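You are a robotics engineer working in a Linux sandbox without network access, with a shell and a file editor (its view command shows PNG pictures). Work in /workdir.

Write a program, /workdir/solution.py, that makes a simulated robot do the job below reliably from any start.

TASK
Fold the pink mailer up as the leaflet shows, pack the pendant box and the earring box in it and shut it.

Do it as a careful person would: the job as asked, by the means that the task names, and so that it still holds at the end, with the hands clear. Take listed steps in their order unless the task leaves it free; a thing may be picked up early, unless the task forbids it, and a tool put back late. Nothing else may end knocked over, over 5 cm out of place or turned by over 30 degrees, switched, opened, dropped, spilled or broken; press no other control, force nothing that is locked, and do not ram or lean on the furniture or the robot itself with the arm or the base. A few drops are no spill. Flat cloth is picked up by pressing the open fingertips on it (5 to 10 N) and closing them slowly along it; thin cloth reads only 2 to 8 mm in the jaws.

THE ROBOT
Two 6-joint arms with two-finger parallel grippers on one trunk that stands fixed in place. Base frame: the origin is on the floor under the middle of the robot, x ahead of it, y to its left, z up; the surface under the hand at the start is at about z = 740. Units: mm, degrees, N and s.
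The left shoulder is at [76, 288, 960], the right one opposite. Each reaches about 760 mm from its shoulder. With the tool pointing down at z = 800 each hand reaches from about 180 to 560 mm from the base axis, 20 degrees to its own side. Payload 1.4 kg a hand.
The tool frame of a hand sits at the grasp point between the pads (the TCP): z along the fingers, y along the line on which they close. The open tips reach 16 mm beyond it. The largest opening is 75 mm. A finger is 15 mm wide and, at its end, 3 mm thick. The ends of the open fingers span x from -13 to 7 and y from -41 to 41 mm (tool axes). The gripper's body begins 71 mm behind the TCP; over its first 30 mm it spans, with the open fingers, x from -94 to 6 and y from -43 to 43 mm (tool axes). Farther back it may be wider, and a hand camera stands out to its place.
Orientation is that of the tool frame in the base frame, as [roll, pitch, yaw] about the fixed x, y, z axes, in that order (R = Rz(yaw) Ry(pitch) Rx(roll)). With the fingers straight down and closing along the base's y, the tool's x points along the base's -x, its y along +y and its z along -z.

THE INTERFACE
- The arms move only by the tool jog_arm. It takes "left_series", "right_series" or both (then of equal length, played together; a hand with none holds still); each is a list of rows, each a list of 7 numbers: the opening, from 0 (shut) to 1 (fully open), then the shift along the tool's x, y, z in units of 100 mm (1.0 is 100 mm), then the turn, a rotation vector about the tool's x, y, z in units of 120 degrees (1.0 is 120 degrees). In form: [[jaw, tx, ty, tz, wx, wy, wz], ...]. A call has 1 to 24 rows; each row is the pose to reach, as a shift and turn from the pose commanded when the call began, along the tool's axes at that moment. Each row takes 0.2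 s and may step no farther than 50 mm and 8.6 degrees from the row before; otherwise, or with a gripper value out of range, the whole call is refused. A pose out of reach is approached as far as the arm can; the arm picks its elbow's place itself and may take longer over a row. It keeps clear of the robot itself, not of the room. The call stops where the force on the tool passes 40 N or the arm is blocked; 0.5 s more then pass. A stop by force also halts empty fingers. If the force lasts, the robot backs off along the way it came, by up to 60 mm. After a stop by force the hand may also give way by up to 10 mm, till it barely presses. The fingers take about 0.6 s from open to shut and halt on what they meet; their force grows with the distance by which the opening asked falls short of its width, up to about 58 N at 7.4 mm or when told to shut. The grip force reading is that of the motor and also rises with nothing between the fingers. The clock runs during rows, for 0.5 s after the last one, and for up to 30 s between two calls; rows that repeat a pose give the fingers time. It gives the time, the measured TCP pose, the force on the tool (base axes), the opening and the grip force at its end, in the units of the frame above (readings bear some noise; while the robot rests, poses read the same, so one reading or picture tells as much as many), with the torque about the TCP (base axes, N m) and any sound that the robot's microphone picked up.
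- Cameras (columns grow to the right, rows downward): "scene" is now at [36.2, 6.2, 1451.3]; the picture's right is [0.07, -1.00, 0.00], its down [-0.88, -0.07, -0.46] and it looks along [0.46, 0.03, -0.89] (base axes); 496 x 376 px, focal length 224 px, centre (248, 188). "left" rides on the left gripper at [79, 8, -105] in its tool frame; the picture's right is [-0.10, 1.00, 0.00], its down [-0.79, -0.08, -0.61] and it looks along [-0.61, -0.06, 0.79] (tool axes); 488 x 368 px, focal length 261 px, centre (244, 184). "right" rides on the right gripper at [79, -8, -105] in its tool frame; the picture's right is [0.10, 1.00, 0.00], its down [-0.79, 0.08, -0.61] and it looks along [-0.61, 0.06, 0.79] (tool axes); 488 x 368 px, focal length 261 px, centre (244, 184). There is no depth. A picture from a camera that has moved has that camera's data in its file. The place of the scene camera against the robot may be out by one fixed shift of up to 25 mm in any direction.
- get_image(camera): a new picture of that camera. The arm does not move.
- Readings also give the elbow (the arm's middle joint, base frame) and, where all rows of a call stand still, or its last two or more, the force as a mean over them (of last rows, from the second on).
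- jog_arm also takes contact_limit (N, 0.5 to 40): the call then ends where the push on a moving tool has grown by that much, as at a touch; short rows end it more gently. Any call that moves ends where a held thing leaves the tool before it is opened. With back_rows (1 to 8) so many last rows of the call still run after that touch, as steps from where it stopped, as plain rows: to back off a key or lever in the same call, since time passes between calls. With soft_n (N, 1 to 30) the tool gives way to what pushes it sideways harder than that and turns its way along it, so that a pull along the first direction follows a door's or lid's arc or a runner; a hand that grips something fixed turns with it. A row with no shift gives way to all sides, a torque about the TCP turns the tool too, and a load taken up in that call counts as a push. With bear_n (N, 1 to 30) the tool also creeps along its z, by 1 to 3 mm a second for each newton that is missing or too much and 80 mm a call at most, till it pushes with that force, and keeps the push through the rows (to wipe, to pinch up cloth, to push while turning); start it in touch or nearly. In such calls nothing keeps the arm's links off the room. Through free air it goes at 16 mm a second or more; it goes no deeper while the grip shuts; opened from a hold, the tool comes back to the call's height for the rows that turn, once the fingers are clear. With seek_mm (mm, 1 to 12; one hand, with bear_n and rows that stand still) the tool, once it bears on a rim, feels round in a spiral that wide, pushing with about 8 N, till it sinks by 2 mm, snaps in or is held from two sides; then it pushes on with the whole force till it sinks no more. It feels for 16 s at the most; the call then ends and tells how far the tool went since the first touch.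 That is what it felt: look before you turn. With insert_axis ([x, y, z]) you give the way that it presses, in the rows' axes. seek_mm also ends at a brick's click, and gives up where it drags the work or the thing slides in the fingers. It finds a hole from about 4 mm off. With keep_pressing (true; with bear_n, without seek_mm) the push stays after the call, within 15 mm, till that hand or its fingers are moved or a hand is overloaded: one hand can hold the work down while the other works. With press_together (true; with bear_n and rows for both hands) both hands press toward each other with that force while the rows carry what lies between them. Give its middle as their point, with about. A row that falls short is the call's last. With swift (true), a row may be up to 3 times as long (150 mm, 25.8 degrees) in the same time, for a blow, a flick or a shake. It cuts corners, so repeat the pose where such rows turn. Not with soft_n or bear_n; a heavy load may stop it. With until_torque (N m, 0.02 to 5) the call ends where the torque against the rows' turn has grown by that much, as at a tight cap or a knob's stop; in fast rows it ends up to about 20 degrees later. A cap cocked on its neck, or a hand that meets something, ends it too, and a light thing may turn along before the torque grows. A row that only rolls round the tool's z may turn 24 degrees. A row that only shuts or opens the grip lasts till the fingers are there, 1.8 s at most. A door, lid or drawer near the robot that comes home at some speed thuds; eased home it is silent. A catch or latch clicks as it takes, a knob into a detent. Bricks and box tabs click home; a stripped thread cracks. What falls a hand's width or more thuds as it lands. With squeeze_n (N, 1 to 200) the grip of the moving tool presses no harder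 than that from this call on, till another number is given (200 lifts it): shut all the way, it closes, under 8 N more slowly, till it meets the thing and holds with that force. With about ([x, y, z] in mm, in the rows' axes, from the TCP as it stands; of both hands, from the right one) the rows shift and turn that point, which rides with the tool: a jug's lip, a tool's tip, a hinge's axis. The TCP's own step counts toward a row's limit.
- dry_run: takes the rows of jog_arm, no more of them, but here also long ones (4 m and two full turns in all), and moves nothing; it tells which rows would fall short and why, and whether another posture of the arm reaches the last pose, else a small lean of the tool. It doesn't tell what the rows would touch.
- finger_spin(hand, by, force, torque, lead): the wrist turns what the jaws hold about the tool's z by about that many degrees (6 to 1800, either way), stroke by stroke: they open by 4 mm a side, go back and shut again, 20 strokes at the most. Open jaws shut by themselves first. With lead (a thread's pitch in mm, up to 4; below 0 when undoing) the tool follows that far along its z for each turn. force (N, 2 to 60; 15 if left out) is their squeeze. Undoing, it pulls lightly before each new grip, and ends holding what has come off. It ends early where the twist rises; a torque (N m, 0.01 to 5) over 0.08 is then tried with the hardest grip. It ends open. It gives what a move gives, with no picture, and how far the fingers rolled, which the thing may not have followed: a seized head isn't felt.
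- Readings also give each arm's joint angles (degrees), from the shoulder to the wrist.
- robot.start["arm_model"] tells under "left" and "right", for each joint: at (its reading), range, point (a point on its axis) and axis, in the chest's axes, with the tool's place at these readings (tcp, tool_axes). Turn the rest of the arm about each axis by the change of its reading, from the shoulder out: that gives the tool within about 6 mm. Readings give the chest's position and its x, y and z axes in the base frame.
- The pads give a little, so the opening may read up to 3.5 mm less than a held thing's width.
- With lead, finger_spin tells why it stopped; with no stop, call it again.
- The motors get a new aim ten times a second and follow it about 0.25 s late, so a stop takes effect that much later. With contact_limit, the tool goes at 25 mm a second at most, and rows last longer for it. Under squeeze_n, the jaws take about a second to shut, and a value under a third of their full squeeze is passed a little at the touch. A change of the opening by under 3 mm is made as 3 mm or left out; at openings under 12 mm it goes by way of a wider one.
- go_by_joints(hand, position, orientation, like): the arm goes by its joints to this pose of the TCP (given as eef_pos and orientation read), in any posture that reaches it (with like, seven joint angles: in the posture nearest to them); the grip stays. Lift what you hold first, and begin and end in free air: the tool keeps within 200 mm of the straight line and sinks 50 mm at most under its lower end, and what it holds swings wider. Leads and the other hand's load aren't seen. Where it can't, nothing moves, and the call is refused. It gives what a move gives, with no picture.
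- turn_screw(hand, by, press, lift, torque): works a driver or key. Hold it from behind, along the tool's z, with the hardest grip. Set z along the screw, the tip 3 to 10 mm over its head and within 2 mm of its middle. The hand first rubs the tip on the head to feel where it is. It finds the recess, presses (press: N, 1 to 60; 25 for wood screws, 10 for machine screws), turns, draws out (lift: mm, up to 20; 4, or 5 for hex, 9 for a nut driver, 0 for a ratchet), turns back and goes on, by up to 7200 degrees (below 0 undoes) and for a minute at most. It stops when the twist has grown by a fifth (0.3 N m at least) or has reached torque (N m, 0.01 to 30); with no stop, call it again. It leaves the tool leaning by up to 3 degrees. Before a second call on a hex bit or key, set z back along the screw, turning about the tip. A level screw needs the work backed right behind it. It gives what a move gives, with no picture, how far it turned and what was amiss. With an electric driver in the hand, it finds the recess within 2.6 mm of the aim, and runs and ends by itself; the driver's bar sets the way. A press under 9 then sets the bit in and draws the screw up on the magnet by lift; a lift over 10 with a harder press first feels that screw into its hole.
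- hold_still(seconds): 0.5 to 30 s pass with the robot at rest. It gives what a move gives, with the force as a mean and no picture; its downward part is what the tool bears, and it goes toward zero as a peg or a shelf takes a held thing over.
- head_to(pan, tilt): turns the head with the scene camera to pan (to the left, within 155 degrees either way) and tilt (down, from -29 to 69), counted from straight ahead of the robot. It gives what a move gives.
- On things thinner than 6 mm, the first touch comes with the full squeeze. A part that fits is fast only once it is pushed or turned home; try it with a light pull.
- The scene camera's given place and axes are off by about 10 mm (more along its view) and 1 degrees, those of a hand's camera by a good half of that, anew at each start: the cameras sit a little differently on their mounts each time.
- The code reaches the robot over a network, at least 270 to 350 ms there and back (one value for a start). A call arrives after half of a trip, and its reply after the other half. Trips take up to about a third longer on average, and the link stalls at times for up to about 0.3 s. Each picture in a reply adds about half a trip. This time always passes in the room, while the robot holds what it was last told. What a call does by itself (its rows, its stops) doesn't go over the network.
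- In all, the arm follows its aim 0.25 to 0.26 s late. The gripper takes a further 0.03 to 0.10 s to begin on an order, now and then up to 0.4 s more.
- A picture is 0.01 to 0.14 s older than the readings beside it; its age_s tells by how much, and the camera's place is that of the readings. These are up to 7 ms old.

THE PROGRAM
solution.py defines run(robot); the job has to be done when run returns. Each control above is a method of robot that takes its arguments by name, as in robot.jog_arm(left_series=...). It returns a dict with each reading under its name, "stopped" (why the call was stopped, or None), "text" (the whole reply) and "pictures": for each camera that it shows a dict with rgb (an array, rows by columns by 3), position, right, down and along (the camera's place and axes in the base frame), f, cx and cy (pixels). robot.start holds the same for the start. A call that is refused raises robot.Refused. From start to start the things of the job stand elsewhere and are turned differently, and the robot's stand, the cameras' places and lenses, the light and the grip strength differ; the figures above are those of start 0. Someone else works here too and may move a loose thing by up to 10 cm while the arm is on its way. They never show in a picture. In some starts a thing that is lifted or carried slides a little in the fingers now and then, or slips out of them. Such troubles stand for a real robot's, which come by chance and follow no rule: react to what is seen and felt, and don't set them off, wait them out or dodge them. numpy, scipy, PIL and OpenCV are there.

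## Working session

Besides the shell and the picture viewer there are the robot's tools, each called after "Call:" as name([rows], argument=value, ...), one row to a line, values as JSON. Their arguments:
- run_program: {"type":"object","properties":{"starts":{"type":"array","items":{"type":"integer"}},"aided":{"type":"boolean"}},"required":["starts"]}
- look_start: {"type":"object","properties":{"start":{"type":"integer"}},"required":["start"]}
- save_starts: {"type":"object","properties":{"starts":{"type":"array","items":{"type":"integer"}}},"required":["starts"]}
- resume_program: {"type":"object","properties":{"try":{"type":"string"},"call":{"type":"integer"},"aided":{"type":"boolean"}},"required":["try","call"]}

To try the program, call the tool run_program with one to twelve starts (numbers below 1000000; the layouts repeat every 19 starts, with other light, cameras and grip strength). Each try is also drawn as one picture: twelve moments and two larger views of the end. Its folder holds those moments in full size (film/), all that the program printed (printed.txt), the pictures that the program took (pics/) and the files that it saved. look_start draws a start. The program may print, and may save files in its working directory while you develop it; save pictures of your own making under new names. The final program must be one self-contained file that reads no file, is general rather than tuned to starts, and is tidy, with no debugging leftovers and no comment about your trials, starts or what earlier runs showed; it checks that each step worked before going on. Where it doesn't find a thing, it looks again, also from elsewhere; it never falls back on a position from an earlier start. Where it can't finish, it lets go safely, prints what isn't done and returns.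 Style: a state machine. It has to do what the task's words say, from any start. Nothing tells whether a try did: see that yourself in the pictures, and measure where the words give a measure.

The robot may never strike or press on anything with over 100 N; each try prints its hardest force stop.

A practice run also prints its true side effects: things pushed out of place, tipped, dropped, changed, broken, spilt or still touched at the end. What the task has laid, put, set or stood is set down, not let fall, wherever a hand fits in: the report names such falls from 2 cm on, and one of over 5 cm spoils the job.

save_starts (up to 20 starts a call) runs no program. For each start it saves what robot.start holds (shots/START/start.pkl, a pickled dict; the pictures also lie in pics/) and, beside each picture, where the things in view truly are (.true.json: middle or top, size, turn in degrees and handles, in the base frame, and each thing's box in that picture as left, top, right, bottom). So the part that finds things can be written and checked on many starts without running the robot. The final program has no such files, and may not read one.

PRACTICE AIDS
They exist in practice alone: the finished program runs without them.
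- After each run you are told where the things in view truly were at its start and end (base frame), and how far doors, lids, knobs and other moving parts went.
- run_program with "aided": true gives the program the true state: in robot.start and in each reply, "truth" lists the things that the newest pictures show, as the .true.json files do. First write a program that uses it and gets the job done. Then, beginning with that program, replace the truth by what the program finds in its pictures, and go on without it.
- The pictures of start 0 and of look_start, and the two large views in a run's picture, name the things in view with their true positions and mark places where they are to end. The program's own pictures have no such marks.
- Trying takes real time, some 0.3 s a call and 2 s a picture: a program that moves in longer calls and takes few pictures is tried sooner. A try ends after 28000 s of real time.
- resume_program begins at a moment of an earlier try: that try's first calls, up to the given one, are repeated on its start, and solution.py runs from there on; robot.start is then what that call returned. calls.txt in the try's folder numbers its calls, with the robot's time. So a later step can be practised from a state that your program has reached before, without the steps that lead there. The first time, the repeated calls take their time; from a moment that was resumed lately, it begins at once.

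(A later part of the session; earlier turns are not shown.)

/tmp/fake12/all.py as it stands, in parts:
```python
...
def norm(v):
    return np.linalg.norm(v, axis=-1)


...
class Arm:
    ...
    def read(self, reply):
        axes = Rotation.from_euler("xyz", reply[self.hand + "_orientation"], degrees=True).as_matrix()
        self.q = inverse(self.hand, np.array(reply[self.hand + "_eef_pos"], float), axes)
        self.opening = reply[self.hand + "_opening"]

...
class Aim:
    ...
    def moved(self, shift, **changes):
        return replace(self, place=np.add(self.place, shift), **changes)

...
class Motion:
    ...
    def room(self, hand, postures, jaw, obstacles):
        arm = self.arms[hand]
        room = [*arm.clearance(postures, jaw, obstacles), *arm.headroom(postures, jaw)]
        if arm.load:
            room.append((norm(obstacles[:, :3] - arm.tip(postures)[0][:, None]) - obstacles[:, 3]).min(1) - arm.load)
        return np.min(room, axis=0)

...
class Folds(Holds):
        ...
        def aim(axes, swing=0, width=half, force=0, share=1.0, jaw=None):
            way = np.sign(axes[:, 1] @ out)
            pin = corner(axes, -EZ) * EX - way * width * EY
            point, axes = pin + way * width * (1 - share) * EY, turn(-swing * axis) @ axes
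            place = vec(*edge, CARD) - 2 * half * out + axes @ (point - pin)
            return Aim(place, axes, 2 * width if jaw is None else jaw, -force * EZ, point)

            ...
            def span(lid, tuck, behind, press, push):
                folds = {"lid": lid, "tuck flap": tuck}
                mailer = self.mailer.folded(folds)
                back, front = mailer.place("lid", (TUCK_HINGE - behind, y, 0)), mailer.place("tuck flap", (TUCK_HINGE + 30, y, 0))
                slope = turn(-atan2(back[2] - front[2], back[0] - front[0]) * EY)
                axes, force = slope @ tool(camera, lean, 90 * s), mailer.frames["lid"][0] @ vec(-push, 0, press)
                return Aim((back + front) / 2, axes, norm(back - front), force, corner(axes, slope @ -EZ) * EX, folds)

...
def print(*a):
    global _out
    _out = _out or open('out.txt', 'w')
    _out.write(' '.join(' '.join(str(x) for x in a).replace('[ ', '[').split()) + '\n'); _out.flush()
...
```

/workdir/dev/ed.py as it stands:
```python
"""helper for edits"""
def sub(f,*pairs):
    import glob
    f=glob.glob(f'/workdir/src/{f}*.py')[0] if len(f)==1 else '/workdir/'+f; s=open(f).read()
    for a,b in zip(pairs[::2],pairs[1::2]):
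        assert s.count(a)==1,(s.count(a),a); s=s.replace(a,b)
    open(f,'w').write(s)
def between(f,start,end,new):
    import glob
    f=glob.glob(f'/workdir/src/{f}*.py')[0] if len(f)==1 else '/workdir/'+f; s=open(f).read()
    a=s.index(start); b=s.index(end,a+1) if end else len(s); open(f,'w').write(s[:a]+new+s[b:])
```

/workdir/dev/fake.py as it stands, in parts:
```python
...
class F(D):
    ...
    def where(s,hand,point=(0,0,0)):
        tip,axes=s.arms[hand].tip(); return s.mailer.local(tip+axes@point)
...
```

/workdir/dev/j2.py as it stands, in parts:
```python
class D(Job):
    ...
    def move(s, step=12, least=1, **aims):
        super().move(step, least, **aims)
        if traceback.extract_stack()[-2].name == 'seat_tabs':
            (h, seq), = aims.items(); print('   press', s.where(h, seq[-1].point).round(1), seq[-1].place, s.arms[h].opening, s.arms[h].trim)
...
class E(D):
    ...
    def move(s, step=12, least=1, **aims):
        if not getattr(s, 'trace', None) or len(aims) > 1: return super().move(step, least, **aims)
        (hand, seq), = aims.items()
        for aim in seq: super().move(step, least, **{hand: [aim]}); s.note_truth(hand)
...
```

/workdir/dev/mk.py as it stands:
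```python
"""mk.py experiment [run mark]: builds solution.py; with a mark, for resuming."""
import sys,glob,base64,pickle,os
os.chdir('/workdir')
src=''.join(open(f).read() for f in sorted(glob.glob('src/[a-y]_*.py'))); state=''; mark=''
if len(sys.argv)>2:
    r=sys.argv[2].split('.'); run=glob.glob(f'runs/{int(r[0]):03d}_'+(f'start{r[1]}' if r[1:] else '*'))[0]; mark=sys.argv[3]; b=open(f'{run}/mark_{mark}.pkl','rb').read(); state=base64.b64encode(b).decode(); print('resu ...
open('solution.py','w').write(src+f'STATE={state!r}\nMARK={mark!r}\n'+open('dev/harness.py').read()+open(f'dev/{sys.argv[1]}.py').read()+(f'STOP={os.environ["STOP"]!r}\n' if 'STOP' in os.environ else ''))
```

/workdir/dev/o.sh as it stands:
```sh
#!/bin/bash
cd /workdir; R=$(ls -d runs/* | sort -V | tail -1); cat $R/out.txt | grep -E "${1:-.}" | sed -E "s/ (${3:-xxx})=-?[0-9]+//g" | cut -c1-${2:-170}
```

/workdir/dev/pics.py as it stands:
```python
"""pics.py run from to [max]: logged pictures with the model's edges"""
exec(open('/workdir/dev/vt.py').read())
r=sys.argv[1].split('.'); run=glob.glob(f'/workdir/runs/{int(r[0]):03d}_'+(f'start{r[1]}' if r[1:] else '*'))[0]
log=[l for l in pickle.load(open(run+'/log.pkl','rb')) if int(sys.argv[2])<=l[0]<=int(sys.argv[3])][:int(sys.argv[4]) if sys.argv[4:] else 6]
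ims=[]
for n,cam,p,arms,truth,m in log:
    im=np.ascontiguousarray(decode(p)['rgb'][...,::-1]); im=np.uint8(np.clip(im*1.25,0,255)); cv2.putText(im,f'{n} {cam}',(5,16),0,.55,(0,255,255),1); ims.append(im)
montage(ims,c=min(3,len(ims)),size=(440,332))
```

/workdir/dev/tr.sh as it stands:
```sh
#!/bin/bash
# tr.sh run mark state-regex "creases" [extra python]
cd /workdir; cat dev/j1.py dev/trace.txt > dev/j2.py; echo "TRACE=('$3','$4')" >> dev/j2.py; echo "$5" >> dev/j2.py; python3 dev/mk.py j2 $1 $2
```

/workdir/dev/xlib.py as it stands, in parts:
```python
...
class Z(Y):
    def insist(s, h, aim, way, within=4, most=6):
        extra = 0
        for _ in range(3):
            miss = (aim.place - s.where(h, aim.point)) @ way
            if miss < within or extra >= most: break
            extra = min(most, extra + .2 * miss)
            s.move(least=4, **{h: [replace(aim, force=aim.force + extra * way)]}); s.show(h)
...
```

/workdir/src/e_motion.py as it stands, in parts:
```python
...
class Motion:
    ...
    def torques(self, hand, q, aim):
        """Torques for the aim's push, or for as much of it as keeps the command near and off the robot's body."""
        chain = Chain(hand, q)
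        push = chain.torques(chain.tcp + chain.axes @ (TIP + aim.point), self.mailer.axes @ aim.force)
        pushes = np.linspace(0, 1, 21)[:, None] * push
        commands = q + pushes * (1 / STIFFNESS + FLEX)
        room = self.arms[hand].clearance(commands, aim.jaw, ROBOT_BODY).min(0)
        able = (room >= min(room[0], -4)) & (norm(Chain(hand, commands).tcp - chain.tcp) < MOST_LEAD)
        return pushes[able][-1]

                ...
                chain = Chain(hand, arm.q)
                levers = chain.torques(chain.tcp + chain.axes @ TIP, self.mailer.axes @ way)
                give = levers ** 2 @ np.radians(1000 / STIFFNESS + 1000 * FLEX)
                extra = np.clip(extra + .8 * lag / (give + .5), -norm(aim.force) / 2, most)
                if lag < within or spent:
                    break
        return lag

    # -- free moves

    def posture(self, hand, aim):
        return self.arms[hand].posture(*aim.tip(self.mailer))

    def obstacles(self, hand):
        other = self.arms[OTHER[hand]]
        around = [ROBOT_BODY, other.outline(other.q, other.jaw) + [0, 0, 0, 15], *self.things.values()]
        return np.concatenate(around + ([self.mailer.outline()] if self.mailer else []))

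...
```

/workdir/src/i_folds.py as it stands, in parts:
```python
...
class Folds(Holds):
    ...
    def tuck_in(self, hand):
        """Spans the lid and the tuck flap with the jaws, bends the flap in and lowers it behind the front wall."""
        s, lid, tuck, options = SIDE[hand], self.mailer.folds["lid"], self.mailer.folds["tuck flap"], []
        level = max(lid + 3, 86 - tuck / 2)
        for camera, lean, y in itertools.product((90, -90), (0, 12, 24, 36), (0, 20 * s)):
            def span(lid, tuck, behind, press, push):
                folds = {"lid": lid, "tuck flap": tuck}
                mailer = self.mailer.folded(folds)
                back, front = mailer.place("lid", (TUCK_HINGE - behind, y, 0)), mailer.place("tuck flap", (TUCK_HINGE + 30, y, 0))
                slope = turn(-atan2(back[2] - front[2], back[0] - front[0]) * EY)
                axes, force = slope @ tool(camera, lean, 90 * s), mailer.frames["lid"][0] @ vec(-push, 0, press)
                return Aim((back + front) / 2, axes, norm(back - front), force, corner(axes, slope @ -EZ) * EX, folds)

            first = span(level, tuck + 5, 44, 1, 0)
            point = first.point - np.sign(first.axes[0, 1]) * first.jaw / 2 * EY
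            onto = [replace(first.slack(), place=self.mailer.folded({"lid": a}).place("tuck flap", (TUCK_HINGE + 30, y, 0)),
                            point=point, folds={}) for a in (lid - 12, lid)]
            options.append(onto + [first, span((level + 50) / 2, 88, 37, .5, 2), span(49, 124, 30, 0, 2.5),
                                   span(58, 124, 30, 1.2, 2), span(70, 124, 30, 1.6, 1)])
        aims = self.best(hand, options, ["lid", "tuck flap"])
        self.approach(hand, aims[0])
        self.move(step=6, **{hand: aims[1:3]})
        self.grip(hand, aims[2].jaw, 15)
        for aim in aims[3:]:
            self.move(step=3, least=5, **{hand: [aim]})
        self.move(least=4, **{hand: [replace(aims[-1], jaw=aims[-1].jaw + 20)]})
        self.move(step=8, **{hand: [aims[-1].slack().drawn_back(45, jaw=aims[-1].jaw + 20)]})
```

Call:
resume_program(try="105_start5", call=540, aided=true)

```text
start 5: the program ran to its end; ended at 1411 s after 33 calls; force stops 0; side effects: mailer right roll is still touched; picture: runs/106_start5/film.png
truly, at the start (base frame, mm): pink mailer middle [367.0, 188.0, 741.0], turned -124.0 degrees; pendant box middle [294.0, -219.0, 757.0], turned 175.0 degrees; pink mailer inside top [370.0, 186.0, 743.0], turned -124.0 degrees; earring box middle [304.0, -114.0, 757.0], turned 175.0 degrees; pink mailer front wall middle [296.0, 235.0, 741.0], turned to 0.0 degrees (shut 90.0, open 0.0); pink mailer right front ear middle [237.0, 144.0, 741.0], turned to -0.0 degrees (shut 90.0, open 0.0); pink mailer right outer wall middle [300.0, 88.0, 741.0], turned to -0.0 degrees (shut 90.0, open 0.0); order board middle [299.0, -169.0, 744.0], turned 175.0 degrees; pink mailer right wall top middle [281.0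, 59.0, 741.0], turned to 0.0 degrees (shut 90.0, open 0.0); pink mailer right inner wall middle [262.0, 31.0, 741.0], turned to 0.0 degrees (shut 90.0, open 0.0); pink mailer left front ear middle [358.0, 325.0, 741.0], turned to -0.0 degrees (shut 90.0, open 0.0); pink mailer back wall middle [438.0, 140.0, 741.0], turned to -0.0 degrees (shut 90.0, open 0.0); pink mailer right back ear middle [377.0, 51.0, 741.0], turned to 0.0 degrees (shut 90.0, open 0.0); pink mailer left outer wall middle [434.0, 288.0, 741.0], turned to -0.0 degrees (shut 90.0, open 0.0); pink mailer left wall top middle [453.0, 317.0, 741.0], turned to 0.0 degrees (shut 90.0, open 0.0); pink mailer left back ear middle [497.0, 232.0, 741.0], turned to 0.0 degrees (shut 90.0, open 0.0)
truly, at the end (base frame, mm): pink mailer middle [452.0, 104.0, 741.0], turned -96.0 degrees; pendant box middle [466.0, 132.0, 752.0], turned 82.0 degrees; pink mailer right wall top middle [444.0, 20.0, 805.0], turned to 85.1 degrees (shut 90.0, open 0.0); pink mailer right lid wing middle [444.0, 29.0, 824.0], turned to 94.4 degrees (shut 90.0, open 0.0); pink mailer tuck flap middle [405.0, 109.0, 866.0], turned to 66.0 degrees (shut 90.0, open 0.0); pink mailer right outer wall middle [443.0, 16.0, 773.0], turned to 90.4 degrees (shut 90.0, open 0.0); pink mailer front wall middle [399.0, 109.0, 773.0], turned to 90.8 degrees (shut 90.0, open 0.0); pink mailer lid middle [468.0, 102.0, 841.0], turned to 45.6 degrees (shut 90.0, open 0.0); pink mailer left lid wing middle [459.0, 178.0, 824.0], turned to 96.1 degrees (shut 90.0, open 0.0); pink mailer back wall middle [506.0, 98.0, 773.0], turned to 90.6 degrees (shut 90.0, open 0.0); pink mailer left wall top middle [461.0, 188.0, 805.0], turned to 82.8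 degrees (shut 90.0, open 0.0); pink mailer left inner wall middle [461.0, 185.0, 774.0], turned to 96.5 degrees (shut 90.0, open 0.0); pink mailer left outer wall middle [461.0, 192.0, 773.0], turned to 89.6 degrees (shut 90.0, open 0.0); order board middle [299.0, -169.0, 744.0], turned 175.0 degrees; mailer leaflet middle [740.0, 201.0, 873.0], turned -82.0 degrees
truly, parts that move: pink mailer front wall turns from 90 (shut) to 0 (open) degrees: 0 at the start, 0 to 91.2 on the way, 90.8 at the end; pink mailer right front ear turns from 90 (shut) to 0 (open) degrees: -0 at the start, -0 to 163.1 on the way, 90 at the end; pink mailer right outer wall turns from 90 (shut) to 0 (open) degrees: -0 at the start, -0.7 to 90.4 on the way, 90.4 at the end; pink mailer right wall top turns from 90 (shut) to 0 (open) degrees: 0 at the start, -0.6 to 90.3 on the way, 85.1 at the end; pink mailer right inner wall turns from 90 (shut) to 0 (open) degrees: 0 at the start, 0 to 112 on the way, 95.9 at the end; pink mailer left front ear turns from 90 (shut) to 0 (open) degrees: -0 at the start, -0.5 to 166.9 on the way, 89.5 at the end; pink mailer back wall turns from 90 (shut) to 0 (open) degrees: -0 at the start, -0.1 to 150.1 on the way, 90.6 at the end; pink mailer right back ear turns from 90 (shut) to 0 (open) degrees: 0 at the start, -29.7 to 163.6 on the way, 90 at the end
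```

```bash
cd /workdir; cut -c1-200 runs/106_start5/out.txt; python3 dev/pics.py 106 548 570 12
```

```text
36 tuck the flap in [call 540 t 1367 cpu 1]
plan l cost [0 0 0 0 0 0 1] lean 24 to 97 cam 89
~ 546 l tip [-1. -8. 153.] aim [-1. -7. 154.] jaw 67 m [-1. 0. -0.] L=46 tf=52 lw=96 rw=94
~ 549 l tip [-17. -7. 132.] aim [-18. -7. 134.] jaw 67 m [-1. 0. -0.] L=46 tf=54 lw=96 rw=94
~ 552 l tip [-34. -6. 103.] aim [-31. -7. 104.] jaw 67 m [-1. 1. -0.] L=62 tf=58 lw=96 rw=94
~ 555 l tip [-34. -6. 103.] aim [-31. -7. 104.] jaw 67 m [-1. 1. -0.] L=62 tf=58 lw=96 rw=94
~ 558 l tip [-31. -5. 102.] aim [-26. -7. 107.] jaw 49 m [-1. 1. -0.] L=61 tf=78 lw=96 rw=94
~ 561 l tip [-30. -2. 106.] aim [-17. -7. 113.] jaw 31 m [-1. 1. -0.] L=60 tf=101 lw=96 rw=94
~ 564 l tip [-31. -4. 105.] aim [-24. -7. 101.] jaw 31 m [-1. 1. -0.] L=63 tf=98 lw=96 rw=94
~ 567 l tip [-17. -6. 106.] aim [-30. -7. 84.] jaw 30 m [9. -2. -6.] L=65 tf=96 lw=96 rw=94
~ 570 l tip [-33. -4. 77.] aim [-30. -7. 84.] jaw 51 m [10. -2. -6.] L=74 tf=79 lw=96 rw=94
~ 573 l tip [-57. 11. 114.] aim [-57. 11. 114.] jaw 51 m [13. -3. -7.] L=46 tf=66 lw=96 rw=94
STOPPED
END cpu 1 wall 34 calls 573
```

View /workdir/v/a.png

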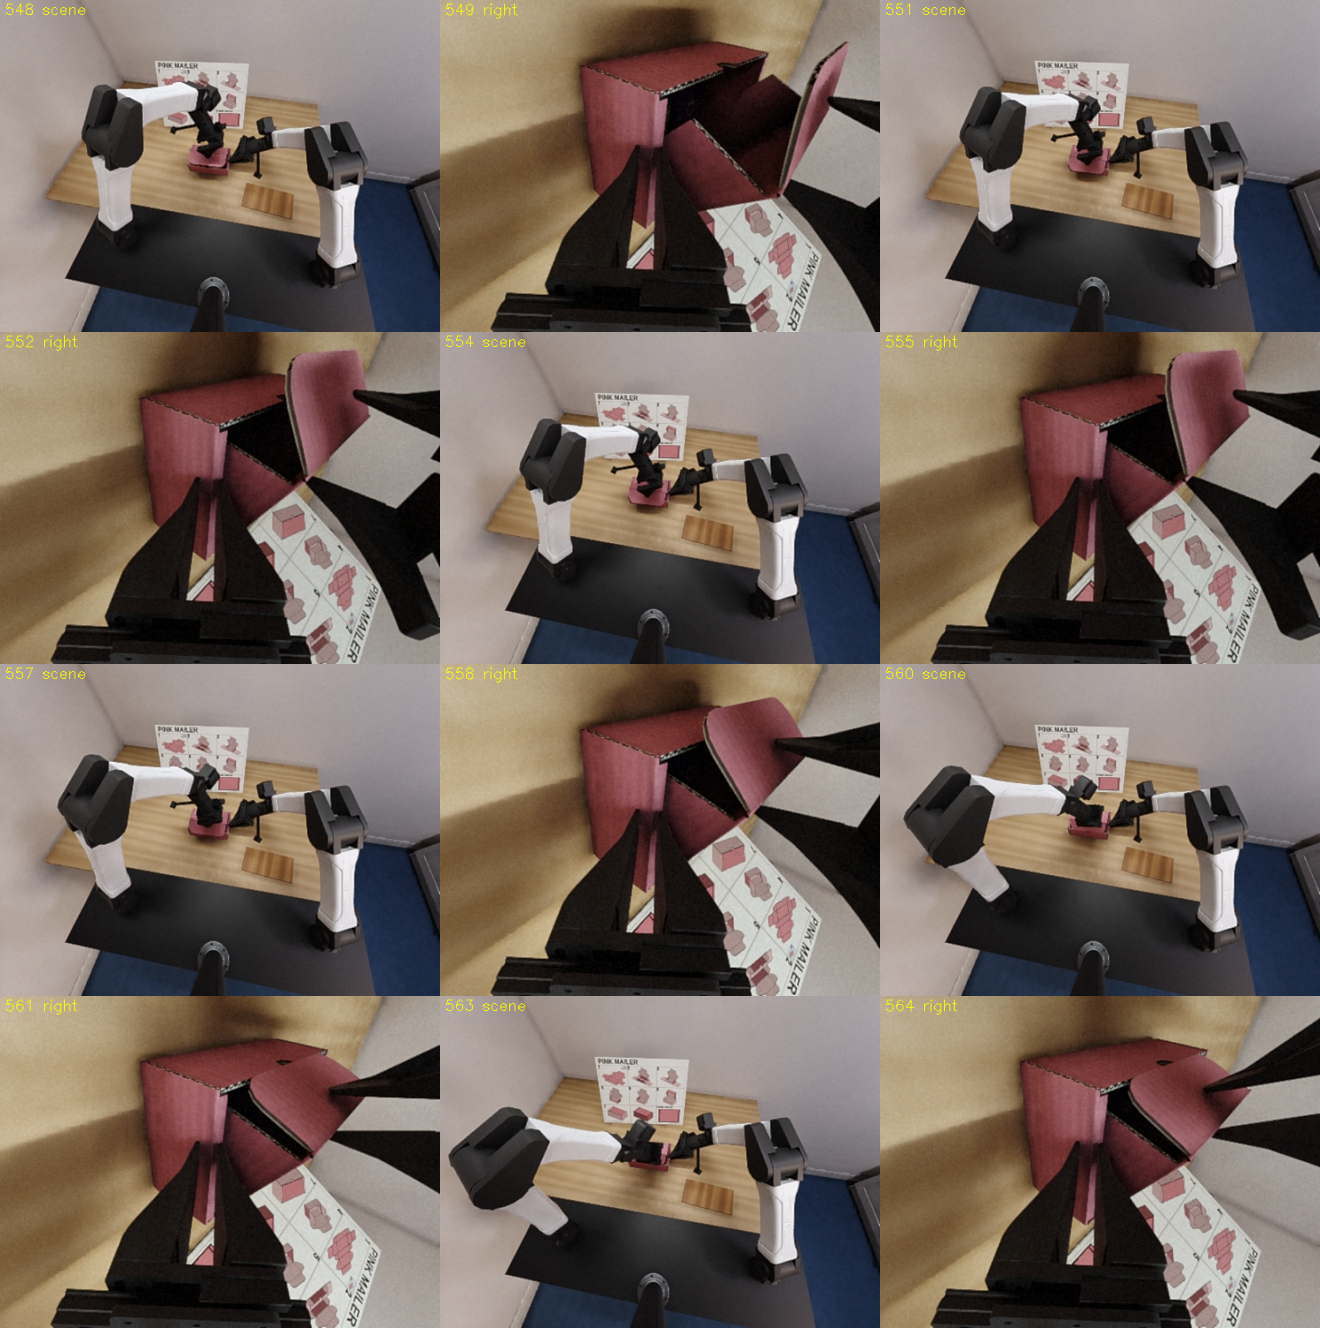

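```bash
cd /workdir; cat > /tmp/e.py <<'E'
exec(open('dev/ed.py').read())
sub('e', 'min(room[0], -4)', 'min(room[0], 0)',
'''    # -- free moves
''', '''    def insist(self, most, within, step, **aims):
        """Goes to one aim a hand, and aims up to `most` mm beyond while the hands lag. Gives how far beyond."""
        shift = np.zeros(3)
        for _ in range(3):
            self.move(step=step, least=3, **{hand: [aim.moved(shift)] for hand, aim in aims.items()})
            lag = np.mean([aim.place - self.where(hand, aim.point) for hand, aim in aims.items()], 0)
            if norm(lag) < within:
                break
            shift = (shift + .8 * lag) * min(1, most / norm(shift + .8 * lag))
        return shift

    # -- free moves
''')
sub('i', '''span((level + 50) / 2, 88, 37, .5, 2)''', '''span(52, 88, 37, .5, 2)''',
'''        for aim in aims[3:]:
            self.move(step=3, least=5, **{hand: [aim]})
''', '''        for aim in aims[3:5]:
            self.insist(14, 3, 3, **{hand: aim})
        self.move(step=3, least=5, **{hand: aims[5:]})
''')
E
python3 /tmp/e.py; dev/tr.sh 105.5 36 "tuck the" "L tf" "CAMS=('scene','right')"
```

```text
resume 105_start5 call 540
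```

Call:
resume_program(try="105_start5", call=540, aided=true)

```text
start 5: the program ran to its end; ended at 1422 s after 45 calls; force stops 0; side effects: mailer right roll is still touched; picture: runs/107_start5/film.png
truly, at the start (base frame, mm): pink mailer middle [367.0, 188.0, 741.0], turned -124.0 degrees; pendant box middle [294.0, -219.0, 757.0], turned 175.0 degrees; pink mailer inside top [370.0, 186.0, 743.0], turned -124.0 degrees; earring box middle [304.0, -114.0, 757.0], turned 175.0 degrees; pink mailer front wall middle [296.0, 235.0, 741.0], turned to 0.0 degrees (shut 90.0, open 0.0); pink mailer right front ear middle [237.0, 144.0, 741.0], turned to -0.0 degrees (shut 90.0, open 0.0); pink mailer right outer wall middle [300.0, 88.0, 741.0], turned to -0.0 degrees (shut 90.0, open 0.0); order board middle [299.0, -169.0, 744.0], turned 175.0 degrees; pink mailer right wall top middle [281.0, 59.0, 741.0], turned to 0.0 degrees (shut 90.0, open 0.0); pink mailer right inner wall middle [262.0, 31.0, 741.0], turned to 0.0 degrees (shut 90.0, open 0.0); pink mailer left front ear middle [358.0, 325.0, 741.0], turned to -0.0 degrees (shut 90.0, open 0.0); pink mailer back wall middle [438.0, 140.0, 741.0], turned to -0.0 degrees (shut 90.0, open 0.0); pink mailer right back ear middle [377.0, 51.0, 741.0], turned to 0.0 degrees (shut 90.0, open 0.0); pink mailer left outer wall middle [434.0, 288.0, 741.0], turned to -0.0 degrees (shut 90.0, open 0.0); pink mailer left wall top middle [453.0, 317.0, 741.0], turned to 0.0 degrees (shut 90.0, open 0.0); pink mailer left back ear middle [497.0, 232.0, 741.0], turned to 0.0 degrees (shut 90.0, open 0.0)
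truly, at the end (base frame, mm): pendant box middle [447.0, 138.0, 752.0], turned 90.0 degrees; earring box middle [449.0, 76.0, 752.0], turned 92.0 degrees; pink mailer right wall top middle [439.0, 24.0, 805.0], turned to 83.6 degrees (shut 90.0, open 0.0); pink mailer right lid wing middle [438.0, 34.0, 792.0], turned to 94.4 degrees (shut 90.0, open 0.0); pink mailer right outer wall middle [439.0, 21.0, 773.0], turned to 90.4 degrees (shut 90.0, open 0.0); pink mailer tuck flap middle [387.0, 107.0, 796.0], turned to 97.7 degrees (shut 90.0, open 0.0); pink mailer lid middle [440.0, 109.0, 814.0], turned to 79.8 degrees (shut 90.0, open 0.0); pink mailer front wall middle [383.0, 107.0, 773.0], turned to 89.8 degrees (shut 90.0, open 0.0); pink mailer back wall middle [491.0, 110.0, 773.0], turned to 89.3 degrees (shut 90.0, open 0.0); pink mailer left outer wall middle [434.0, 197.0, 773.0], turned to 89.6 degrees (shut 90.0, open 0.0); order board middle [299.0, -169.0, 744.0], turned 175.0 degrees; mailer leaflet middle [740.0, 201.0, 873.0], turned -82.0 degrees
truly, parts that move: pink mailer front wall turns from 90 (shut) to 0 (open) degrees: 0 at the start, 0 to 89.9 on the way, 89.8 at the end; pink mailer right front ear turns from 90 (shut) to 0 (open) degrees: -0 at the start, -0 to -0 on the way, -0 at the end; pink mailer right outer wall turns from 90 (shut) to 0 (open) degrees: -0 at the start, -0 to 90.4 on the way, 90.4 at the end; pink mailer right wall top turns from 90 (shut) to 0 (open) degrees: 0 at the start, 0 to 83.6 on the way, 83.6 at the end; pink mailer right inner wall turns from 90 (shut) to 0 (open) degrees: 0 at the start, 0 to 95.9 on the way, 95.9 at the end; pink mailer left front ear turns from 90 (shut) to 0 (open) degrees: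 -0 at the start, -0 to -0 on the way, -0 at the end; pink mailer back wall turns from 90 (shut) to 0 (open) degrees: -0 at the start, -0 to 90.9 on the way, 89.3 at the end; pink mailer right back ear turns from 90 (shut) to 0 (open) degrees: 0 at the start, 0 to 0 on the way, 0 at the end
```

```bash
cd /workdir; dev/o.sh . 150
```

```text
36 tuck the flap in [call 540 t 1367 cpu 0]
plan l cost [0 0 0 0 0 0 1] lean 24 to 91 cam 90
~ 546 l tip [-2. -9. 153.] aim [-1. -7. 154.] jaw 67 m [-1. 1. -0.] L=46 tf=52
~ 549 l tip [-18. -8. 132.] aim [-18. -7. 134.] jaw 67 m [-1. 1. -0.] L=46 tf=53
~ 552 l tip [-33. -7. 104.] aim [-31. -7. 104.] jaw 67 m [-1. 1. -0.] L=61 tf=58
~ 555 l tip [-33. -7. 104.] aim [-31. -7. 104.] jaw 67 m [-1. 1. -0.] L=61 tf=58
~ 558 l tip [-29. -4. 106.] aim [-24. -7. 111.] jaw 49 m [-1. 1. -0.] L=59 tf=76
~ 561 l tip [-28. -4. 108.] aim [-20. -10. 115.] jaw 49 m [-1. 1. -0.] L=57 tf=76
~ 564 l tip [-27. -5. 109.] aim [-16. -12. 116.] jaw 50 m [-1. 1. -0.] L=56 tf=79
~ 567 l tip [-29. -3. 106.] aim [-17. -7. 113.] jaw 30 m [-1. 1. -0.] L=60 tf=103
~ 570 l tip [-26. -2. 104.] aim [-8. -11. 118.] jaw 30 m [-1. 1. -0.] L=60 tf=109
~ 573 l tip [-26. -2. 106.] aim [-7. -12. 120.] jaw 30 m [-0. 1. -0.] L=60 tf=110
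~ 576 l tip [-35. -5. 92.] aim [-24. -7. 101.] jaw 30 m [-0. 1. -1.] L=70 tf=104
~ 579 l tip [-40. -4. 75.] aim [-30. -7. 84.] jaw 30 m [-0. 1. -0.] L=80 tf=102
~ 582 l tip [-32. -4. 82.] aim [-30. -7. 84.] jaw 50 m [-0. 1. -0.] L=80 tf=101
~ 585 l tip [-58. 11. 113.] aim [-57. 11. 114.] jaw 51 m [-0. 1. -0.] L=80 tf=98
STOPPED
END cpu 1 wall 37 calls 585
```

```bash
cd /workdir; dev/tr.sh 105.5 36 "tuck the" "L tf bw fw" "CAMS=('scene','right')
_nt = E.note_truth
def nt(s, hand):
    _nt(s, hand); a = s.arms[hand]; lag = a.command - a.q - PLAY * a.drift - a.trim; c = Chain(hand, a.q)
    J = np.array([c.torques(c.tcp + c.axes @ TIP, e) for e in np.eye(3)]).T; W = np.array([.3, .15, .15, 3, 3, 3])
    F = np.linalg.lstsq(J * W[:, None], lag * STIFFNESS * W, rcond=None)[0]
    print('        lag', lag, 'F', s.mailer.axes.T @ F, 'read', s.robot.last[hand + '_ft_force'], s.robot.last[hand + '_finger_force'], 'z', s.mailer.axes.T @ a.tip()[1][:, 2], 'zaim', s.now(hand).axes[:, 2])
E.note_truth = nt"
```

```text
resume 105_start5 call 540
```

Call:
resume_program(try="105_start5", call=540, aided=true)

```text
start 5: the program ran to its end; ended at 1421 s after 45 calls; force stops 0; side effects: mailer right roll is still touched; picture: runs/108_start5/film.png
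truly, at the start (base frame, mm): pink mailer middle [367.0, 188.0, 741.0], turned -124.0 degrees; pendant box middle [294.0, -219.0, 757.0], turned 175.0 degrees; pink mailer inside top [370.0, 186.0, 743.0], turned -124.0 degrees; earring box middle [304.0, -114.0, 757.0], turned 175.0 degrees; pink mailer front wall middle [296.0, 235.0, 741.0], turned to 0.0 degrees (shut 90.0, open 0.0); pink mailer right front ear middle [237.0, 144.0, 741.0], turned to -0.0 degrees (shut 90.0, open 0.0); pink mailer right outer wall middle [300.0, 88.0, 741.0], turned to -0.0 degrees (shut 90.0, open 0.0); order board middle [299.0, -169.0, 744.0], turned 175.0 degrees; pink mailer right wall top middle [281.0, 59.0, 741.0], turned to 0.0 degrees (shut 90.0, open 0.0); pink mailer right inner wall middle [262.0, 31.0, 741.0], turned to 0.0 degrees (shut 90.0, open 0.0); pink mailer left front ear middle [358.0, 325.0, 741.0], turned to -0.0 degrees (shut 90.0, open 0.0); pink mailer back wall middle [438.0, 140.0, 741.0], turned to -0.0 degrees (shut 90.0, open 0.0); pink mailer right back ear middle [377.0, 51.0, 741.0], turned to 0.0 degrees (shut 90.0, open 0.0); pink mailer left outer wall middle [434.0, 288.0, 741.0], turned to -0.0 degrees (shut 90.0, open 0.0); pink mailer left wall top middle [453.0, 317.0, 741.0], turned to 0.0 degrees (shut 90.0, open 0.0); pink mailer left back ear middle [497.0, 232.0, 741.0], turned to 0.0 degrees (shut 90.0, open 0.0)
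truly, at the end (base frame, mm): pendant box middle [446.0, 138.0, 752.0], turned 90.0 degrees; earring box middle [448.0, 76.0, 752.0], turned 92.0 degrees; pink mailer right wall top middle [439.0, 25.0, 805.0], turned to 83.6 degrees (shut 90.0, open 0.0); pink mailer right lid wing middle [437.0, 34.0, 793.0], turned to 94.4 degrees (shut 90.0, open 0.0); pink mailer right outer wall middle [439.0, 21.0, 773.0], turned to 90.4 degrees (shut 90.0, open 0.0); pink mailer tuck flap middle [387.0, 107.0, 798.0], turned to 98.7 degrees (shut 90.0, open 0.0); pink mailer lid middle [440.0, 109.0, 816.0], turned to 78.4 degrees (shut 90.0, open 0.0); pink mailer front wall middle [382.0, 107.0, 773.0], turned to 90.0 degrees (shut 90.0, open 0.0); pink mailer back wall middle [491.0, 111.0, 773.0], turned to 89.4 degrees (shut 90.0, open 0.0); pink mailer left outer wall middle [433.0, 197.0, 773.0], turned to 89.6 degrees (shut 90.0, open 0.0); order board middle [299.0, -169.0, 744.0], turned 175.0 degrees; mailer leaflet middle [740.0, 201.0, 873.0], turned -82.0 degrees
truly, parts that move: pink mailer front wall turns from 90 (shut) to 0 (open) degrees: 0 at the start, 0 to 90 on the way, 90 at the end; pink mailer right front ear turns from 90 (shut) to 0 (open) degrees: -0 at the start, -0 to -0 on the way, -0 at the end; pink mailer right outer wall turns from 90 (shut) to 0 (open) degrees: -0 at the start, -0 to 90.4 on the way, 90.4 at the end; pink mailer right wall top turns from 90 (shut) to 0 (open) degrees: 0 at the start, 0 to 83.6 on the way, 83.6 at the end; pink mailer right inner wall turns from 90 (shut) to 0 (open) degrees: 0 at the start, 0 to 95.9 on the way, 95.9 at the end; pink mailer left front ear turns from 90 (shut) to 0 (open) degrees: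 -0 at the start, -0 to -0 on the way, -0 at the end; pink mailer back wall turns from 90 (shut) to 0 (open) degrees: -0 at the start, -0 to 90.9 on the way, 89.4 at the end; pink mailer right back ear turns from 90 (shut) to 0 (open) degrees: 0 at the start, 0 to 0 on the way, 0 at the end
```

```bash
cd /workdir; dev/o.sh . 170; python3 - <<'E'
import cv2,glob,numpy as np
fs=sorted(glob.glob('/workdir/runs/108_start5/pics/*right.png'))
print(len(fs))
ims=[cv2.resize(cv2.imread(f)[:260,150:],None,fx=1.3,fy=1.3) for f in fs[-10:-4]]
cv2.imwrite('/workdir/v/a.png',np.vstack([np.hstack(ims[:3]),np.hstack(ims[3:])]))
E
```

```text
36 tuck the flap in [call 540 t 1367 cpu 1]
plan l cost [0 0 0 0 0 0 1] lean 24 to 91 cam 90
~ 546 l tip [-2. -8. 153.] aim [-1. -7. 154.] jaw 67 m [-1. 0. -0.] fw=90 bw=91 L=46 tf=52
lag [-0.2 -0. -0.2 0.1 -0.3 0. ] F [-0.1 0.1 0.9] read [-0.5, 1.0, -1.6] 0.0 z [-0.1 -0.4 -0.9] zaim [-0.1 -0.4 -0.9]
~ 549 l tip [-17. -7. 132.] aim [-18. -7. 134.] jaw 67 m [-1. 0. -0.] fw=90 bw=91 L=46 tf=53
lag [-0.1 -0.1 -0.2 0.3 -0.2 0.1] F [-0.2 0.2 0.9] read [2.5, -1.3, 0.5] 0.0 z [-0.1 -0.4 -0.9] zaim [-0.1 -0.4 -0.9]
~ 552 l tip [-33. -6. 103.] aim [-31. -7. 104.] jaw 67 m [-1. 0. -0.] fw=90 bw=91 L=61 tf=58
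lag [0.1 0.2 0.1 0.3 -0.1 0.3] F [-0.3 -0. -0.5] read [3.0, -1.0, 1.6] 0.1 z [-0.1 -0.4 -0.9] zaim [-0.1 -0.4 -0.9]
~ 555 l tip [-33. -6. 103.] aim [-31. -7. 104.] jaw 67 m [-1. 0. -0.] fw=90 bw=91 L=61 tf=58
lag [0.1 0.3 -0.1 0.6 -0. 0.3] F [-0.4 0.1 -0.5] read [1.7, -0.4, 1.5] 0.3 z [-0.1 -0.4 -0.9] zaim [-0.1 -0.4 -0.9]
~ 558 l tip [-30. -4. 106.] aim [-24. -7. 111.] jaw 49 m [-1. 0. -0.] fw=90 bw=90 L=59 tf=76
lag [-0.3 0.1 -0.4 -1.7 0.7 -0.5] F [1.4 -0.1 -0.2] read [0.6, -1.0, 0.4] 0.1 z [-0. -0.4 -0.9] zaim [0. -0.4 -0.9]
~ 561 l tip [-28. -4. 107.] aim [-19. -10. 115.] jaw 49 m [-1. 0. -0.] fw=90 bw=90 L=57 tf=78
lag [-0.2 -0.2 -0.5 -2.4 0.6 -0.5] F [1.6 -0.3 0.2] read [-2.0, 1.6, 1.2] 0.7 z [-0. -0.4 -0.9] zaim [0. -0.4 -0.9]
~ 564 l tip [-27. -4. 110.] aim [-16. -13. 117.] jaw 49 m [-1. 0. -0.] fw=90 bw=90 L=56 tf=79
lag [-0.2 0. -0.8 -2.6 0.3 -0.6] F [1.7 -0.7 0.1] read [-3.9, 0.9, 0.1] 0.9 z [-0. -0.4 -0.9] zaim [0. -0.4 -0.9]
~ 567 l tip [-29. -2. 104.] aim [-17. -7. 113.] jaw 30 m [-1. 1. -0.] fw=90 bw=89 L=61 tf=107
lag [-0.3 0.1 -0.4 -2.8 1.7 -0.6] F [3.1 -0.2 -1.2] read [-1.1, -0.4, 1.7] 1.4 z [0.3 -0.4 -0.9] zaim [0.3 -0.4 -0.9]
~ 570 l tip [-28. -2. 106.] aim [-8. -11. 119.] jaw 30 m [-1. 1. -0.] fw=90 bw=88 L=60 tf=108
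lag [-0.5 0.1 -0.7 -4.3 1.3 -0.7] F [3.8 -1. -1.2] read [-5.9, 2.4, 1.9] 2.0 z [0.3 -0.4 -0.9] zaim [0.3 -0.4 -0.9]
~ 573 l tip [-26. -2. 105.] aim [-7. -12. 120.] jaw 30 m [-1. 1. -0.] fw=90 bw=88 L=60 tf=110
lag [-0.4 0.1 -1. -4. 1.2 -0.6] F [3.3 -0.8 -0.6] read [-4.9, 2.0, 3.0] 1.0 z [0.3 -0.4 -0.9] zaim [0.3 -0.4 -0.9]
~ 576 l tip [-34. -3. 91.] aim [-24. -7. 101.] jaw 30 m [-1. 1. -0.] fw=90 bw=89 L=70 tf=105
lag [-0.1 0.1 -0.2 -0.5 1.3 -0.6] F [1.3 0.6 -0.3] read [0.9, -1.2, 1.8] 2.3 z [0.4 -0.4 -0.8] zaim [0.5 -0.4 -0.8]
~ 579 l tip [-39. -2. 74.] aim [-30. -7. 84.] jaw 30 m [-1. 1. -0.] fw=90 bw=89 L=81 tf=102
lag [-0.1 0.4 -0.3 0.2 0.4 -0.2] F [1.6 -0.2 -1.5] read [-2.7, -1.0, 5.6] 0.0 z [0.6 -0.4 -0.7] zaim [0.6 -0.4 -0.7]
~ 582 l tip [-36. -4. 75.] aim [-30. -7. 84.] jaw 51 m [-1. 1. -0.] fw=90 bw=89 L=79 tf=99
lag [-0.2 -0.3 -0.3 1.8 0.1 0.3] F [-0.9 0.7 -0.5] read [-1.1, 0.8, 2.1] 0.0 z [0.6 -0.4 -0.7] zaim [0.6 -0.4 -0.7]
~ 585 l tip [-58. 12. 113.] aim [-57. 11. 114.] jaw 51 m [-0. 1. -0.] fw=90 bw=89 L=78 tf=99
lag [0. -0.2 -0.4 0.6 -0.1 0.1] F [-1.1 0.4 0.5] read [2.2, -3.6, -1.5] 0.1 z [0.6 -0.4 -0.7] zaim [0.6 -0.4 -0.7]
STOPPED
END cpu 1 wall 36 calls 585
14
```

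View /workdir/v/a.png

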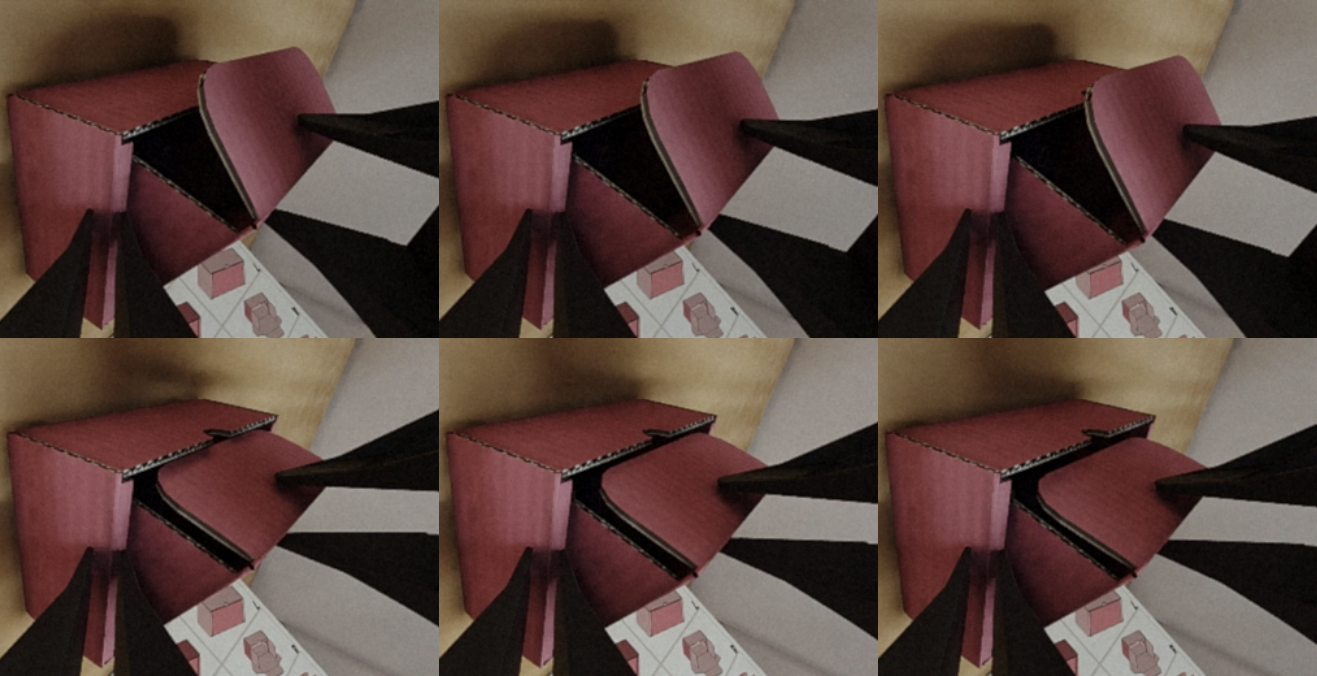

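```bash
cd /workdir; cat > /tmp/e.py <<'E'
exec(open('dev/ed.py').read())
sub('i', '''span(52, 88, 37, .5, 2), span(49, 124, 30, 0, 2.5),
''', '''span(50, 84, 37, .5, 2), span(42, 104, 33, 0, 2.5), span(44, 124, 30, 0, 2.5),
''', '86 - tuck / 2', '83 - tuck / 2',
'''        for aim in aims[3:5]:
            self.insist(14, 3, 3, **{hand: aim})
        self.move(step=3, least=5, **{hand: aims[5:]})
''', '''        self.insist(10, 3, 3, **{hand: aims[3]})
        self.move(step=3, least=5, **{hand: aims[4:]})
''')
E
python3 /tmp/e.py; dev/tr.sh 105.5 36 "tuck the" "L tf bw" "CAMS=('scene','right')"
```

```text
resume 105_start5 call 540
```

Call:
resume_program(try="105_start5", call=540, aided=true)

```text
start 5: the program ran to its end; ended at 1421 s after 44 calls; force stops 0; side effects: mailer right roll is still touched; picture: runs/109_start5/film.png
truly, at the start (base frame, mm): pink mailer middle [367.0, 188.0, 741.0], turned -124.0 degrees; pendant box middle [294.0, -219.0, 757.0], turned 175.0 degrees; pink mailer inside top [370.0, 186.0, 743.0], turned -124.0 degrees; earring box middle [304.0, -114.0, 757.0], turned 175.0 degrees; pink mailer front wall middle [296.0, 235.0, 741.0], turned to 0.0 degrees (shut 90.0, open 0.0); pink mailer right front ear middle [237.0, 144.0, 741.0], turned to -0.0 degrees (shut 90.0, open 0.0); pink mailer right outer wall middle [300.0, 88.0, 741.0], turned to -0.0 degrees (shut 90.0, open 0.0); order board middle [299.0, -169.0, 744.0], turned 175.0 degrees; pink mailer right wall top middle [281.0, 59.0, 741.0], turned to 0.0 degrees (shut 90.0, open 0.0); pink mailer right inner wall middle [262.0, 31.0, 741.0], turned to 0.0 degrees (shut 90.0, open 0.0); pink mailer left front ear middle [358.0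, 325.0, 741.0], turned to -0.0 degrees (shut 90.0, open 0.0); pink mailer back wall middle [438.0, 140.0, 741.0], turned to -0.0 degrees (shut 90.0, open 0.0); pink mailer right back ear middle [377.0, 51.0, 741.0], turned to 0.0 degrees (shut 90.0, open 0.0); pink mailer left outer wall middle [434.0, 288.0, 741.0], turned to -0.0 degrees (shut 90.0, open 0.0); pink mailer left wall top middle [453.0, 317.0, 741.0], turned to 0.0 degrees (shut 90.0, open 0.0); pink mailer left back ear middle [497.0, 232.0, 741.0], turned to 0.0 degrees (shut 90.0, open 0.0)
truly, at the end (base frame, mm): pendant box middle [446.0, 138.0, 752.0], turned 90.0 degrees; earring box middle [448.0, 76.0, 752.0], turned 92.0 degrees; pink mailer right wall top middle [439.0, 25.0, 805.0], turned to 83.6 degrees (shut 90.0, open 0.0); pink mailer right lid wing middle [437.0, 34.0, 790.0], turned to 94.4 degrees (shut 90.0, open 0.0); pink mailer right outer wall middle [439.0, 21.0, 773.0], turned to 90.4 degrees (shut 90.0, open 0.0); pink mailer tuck flap middle [386.0, 107.0, 794.0], turned to 97.0 degrees (shut 90.0, open 0.0); pink mailer lid middle [439.0, 109.0, 813.0], turned to 81.0 degrees (shut 90.0, open 0.0); pink mailer front wall middle [382.0, 107.0, 773.0], turned to 89.7 degrees (shut 90.0, open 0.0); pink mailer left outer wall middle [433.0, 197.0, 773.0], turned to 89.6 degrees (shut 90.0, open 0.0); order board middle [299.0, -169.0, 744.0], turned 175.0 degrees; mailer leaflet middle [740.0, 201.0, 873.0], turned -82.0 degrees
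truly, parts that move: pink mailer front wall turns from 90 (shut) to 0 (open) degrees: 0 at the start, 0 to 89.8 on the way, 89.7 at the end; pink mailer right front ear turns from 90 (shut) to 0 (open) degrees: -0 at the start, -0 to -0 on the way, -0 at the end; pink mailer right outer wall turns from 90 (shut) to 0 (open) degrees: -0 at the start, -0 to 90.4 on the way, 90.4 at the end; pink mailer right wall top turns from 90 (shut) to 0 (open) degrees: 0 at the start, 0 to 83.6 on the way, 83.6 at the end; pink mailer right inner wall turns from 90 (shut) to 0 (open) degrees: 0 at the start, 0 to 95.9 on the way, 95.8 at the end; pink mailer left front ear turns from 90 (shut) to 0 (open) degrees: -0 at the start, -0 to -0 on the way, -0 at the end; pink mailer back wall turns from 90 (shut) to 0 (open) degrees: -0 at the start, -0 to 90.9 on the way, 89.4 at the end; pink mailer right back ear turns from 90 (shut) to 0 (open) degrees: 0 at the start, 0 to 0 on the way, 0 at the end
```

```bash
cd /workdir; dev/o.sh . 150
```

```text
36 tuck the flap in [call 540 t 1367 cpu 1]
plan l cost [0 0 0 0 0 0 0 1] lean 36 to 91 cam 89
~ 546 l tip [ 0. -9. 151.] aim [-1. -6. 154.] jaw 66 m [-1. 1. -0.] bw=91 L=46 tf=52
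~ 551 l tip [-17. -6. 135.] aim [-18. -6. 134.] jaw 66 m [-1. 1. -0.] bw=91 L=46 tf=52
~ 554 l tip [-31. -6. 111.] aim [-28. -6. 110.] jaw 66 m [-1. 1. -0.] bw=91 L=57 tf=59
~ 557 l tip [-31. -6. 111.] aim [-28. -6. 110.] jaw 66 m [-1. 1. -0.] bw=91 L=57 tf=59
~ 560 l tip [-27. -3. 112.] aim [-23. -6. 116.] jaw 52 m [-1. 1. -0.] bw=91 L=56 tf=73
~ 563 l tip [-25. -3. 114.] aim [-19. -9. 119.] jaw 52 m [-1. 1. -0.] bw=90 L=54 tf=76
~ 566 l tip [-24. -3. 114.] aim [-17. -12. 120.] jaw 52 m [-1. 1. -0.] bw=90 L=54 tf=79
~ 569 l tip [-22. -2. 120.] aim [-14. -6. 124.] jaw 41 m [-1. 1. -0.] bw=89 L=51 tf=89
~ 572 l tip [-25. -1. 114.] aim [-13. -6. 120.] jaw 29 m [-1. 1. -0.] bw=89 L=55 tf=108
~ 575 l tip [-36. -2. 93.] aim [-25. -6. 102.] jaw 29 m [-1. 2. -0.] bw=89 L=70 tf=106
~ 578 l tip [-41. -2. 72.] aim [-31. -6. 85.] jaw 29 m [-1. 2. -0.] bw=89 L=83 tf=103
~ 581 l tip [-36. -3. 76.] aim [-31. -6. 85.] jaw 51 m [-1. 2. -0.] bw=89 L=81 tf=97
~ 584 l tip [-56. 19. 112.] aim [-55. 20. 112.] jaw 51 m [-1. 2. -0.] bw=89 L=81 tf=97
STOPPED
END cpu 1 wall 35 calls 584
```

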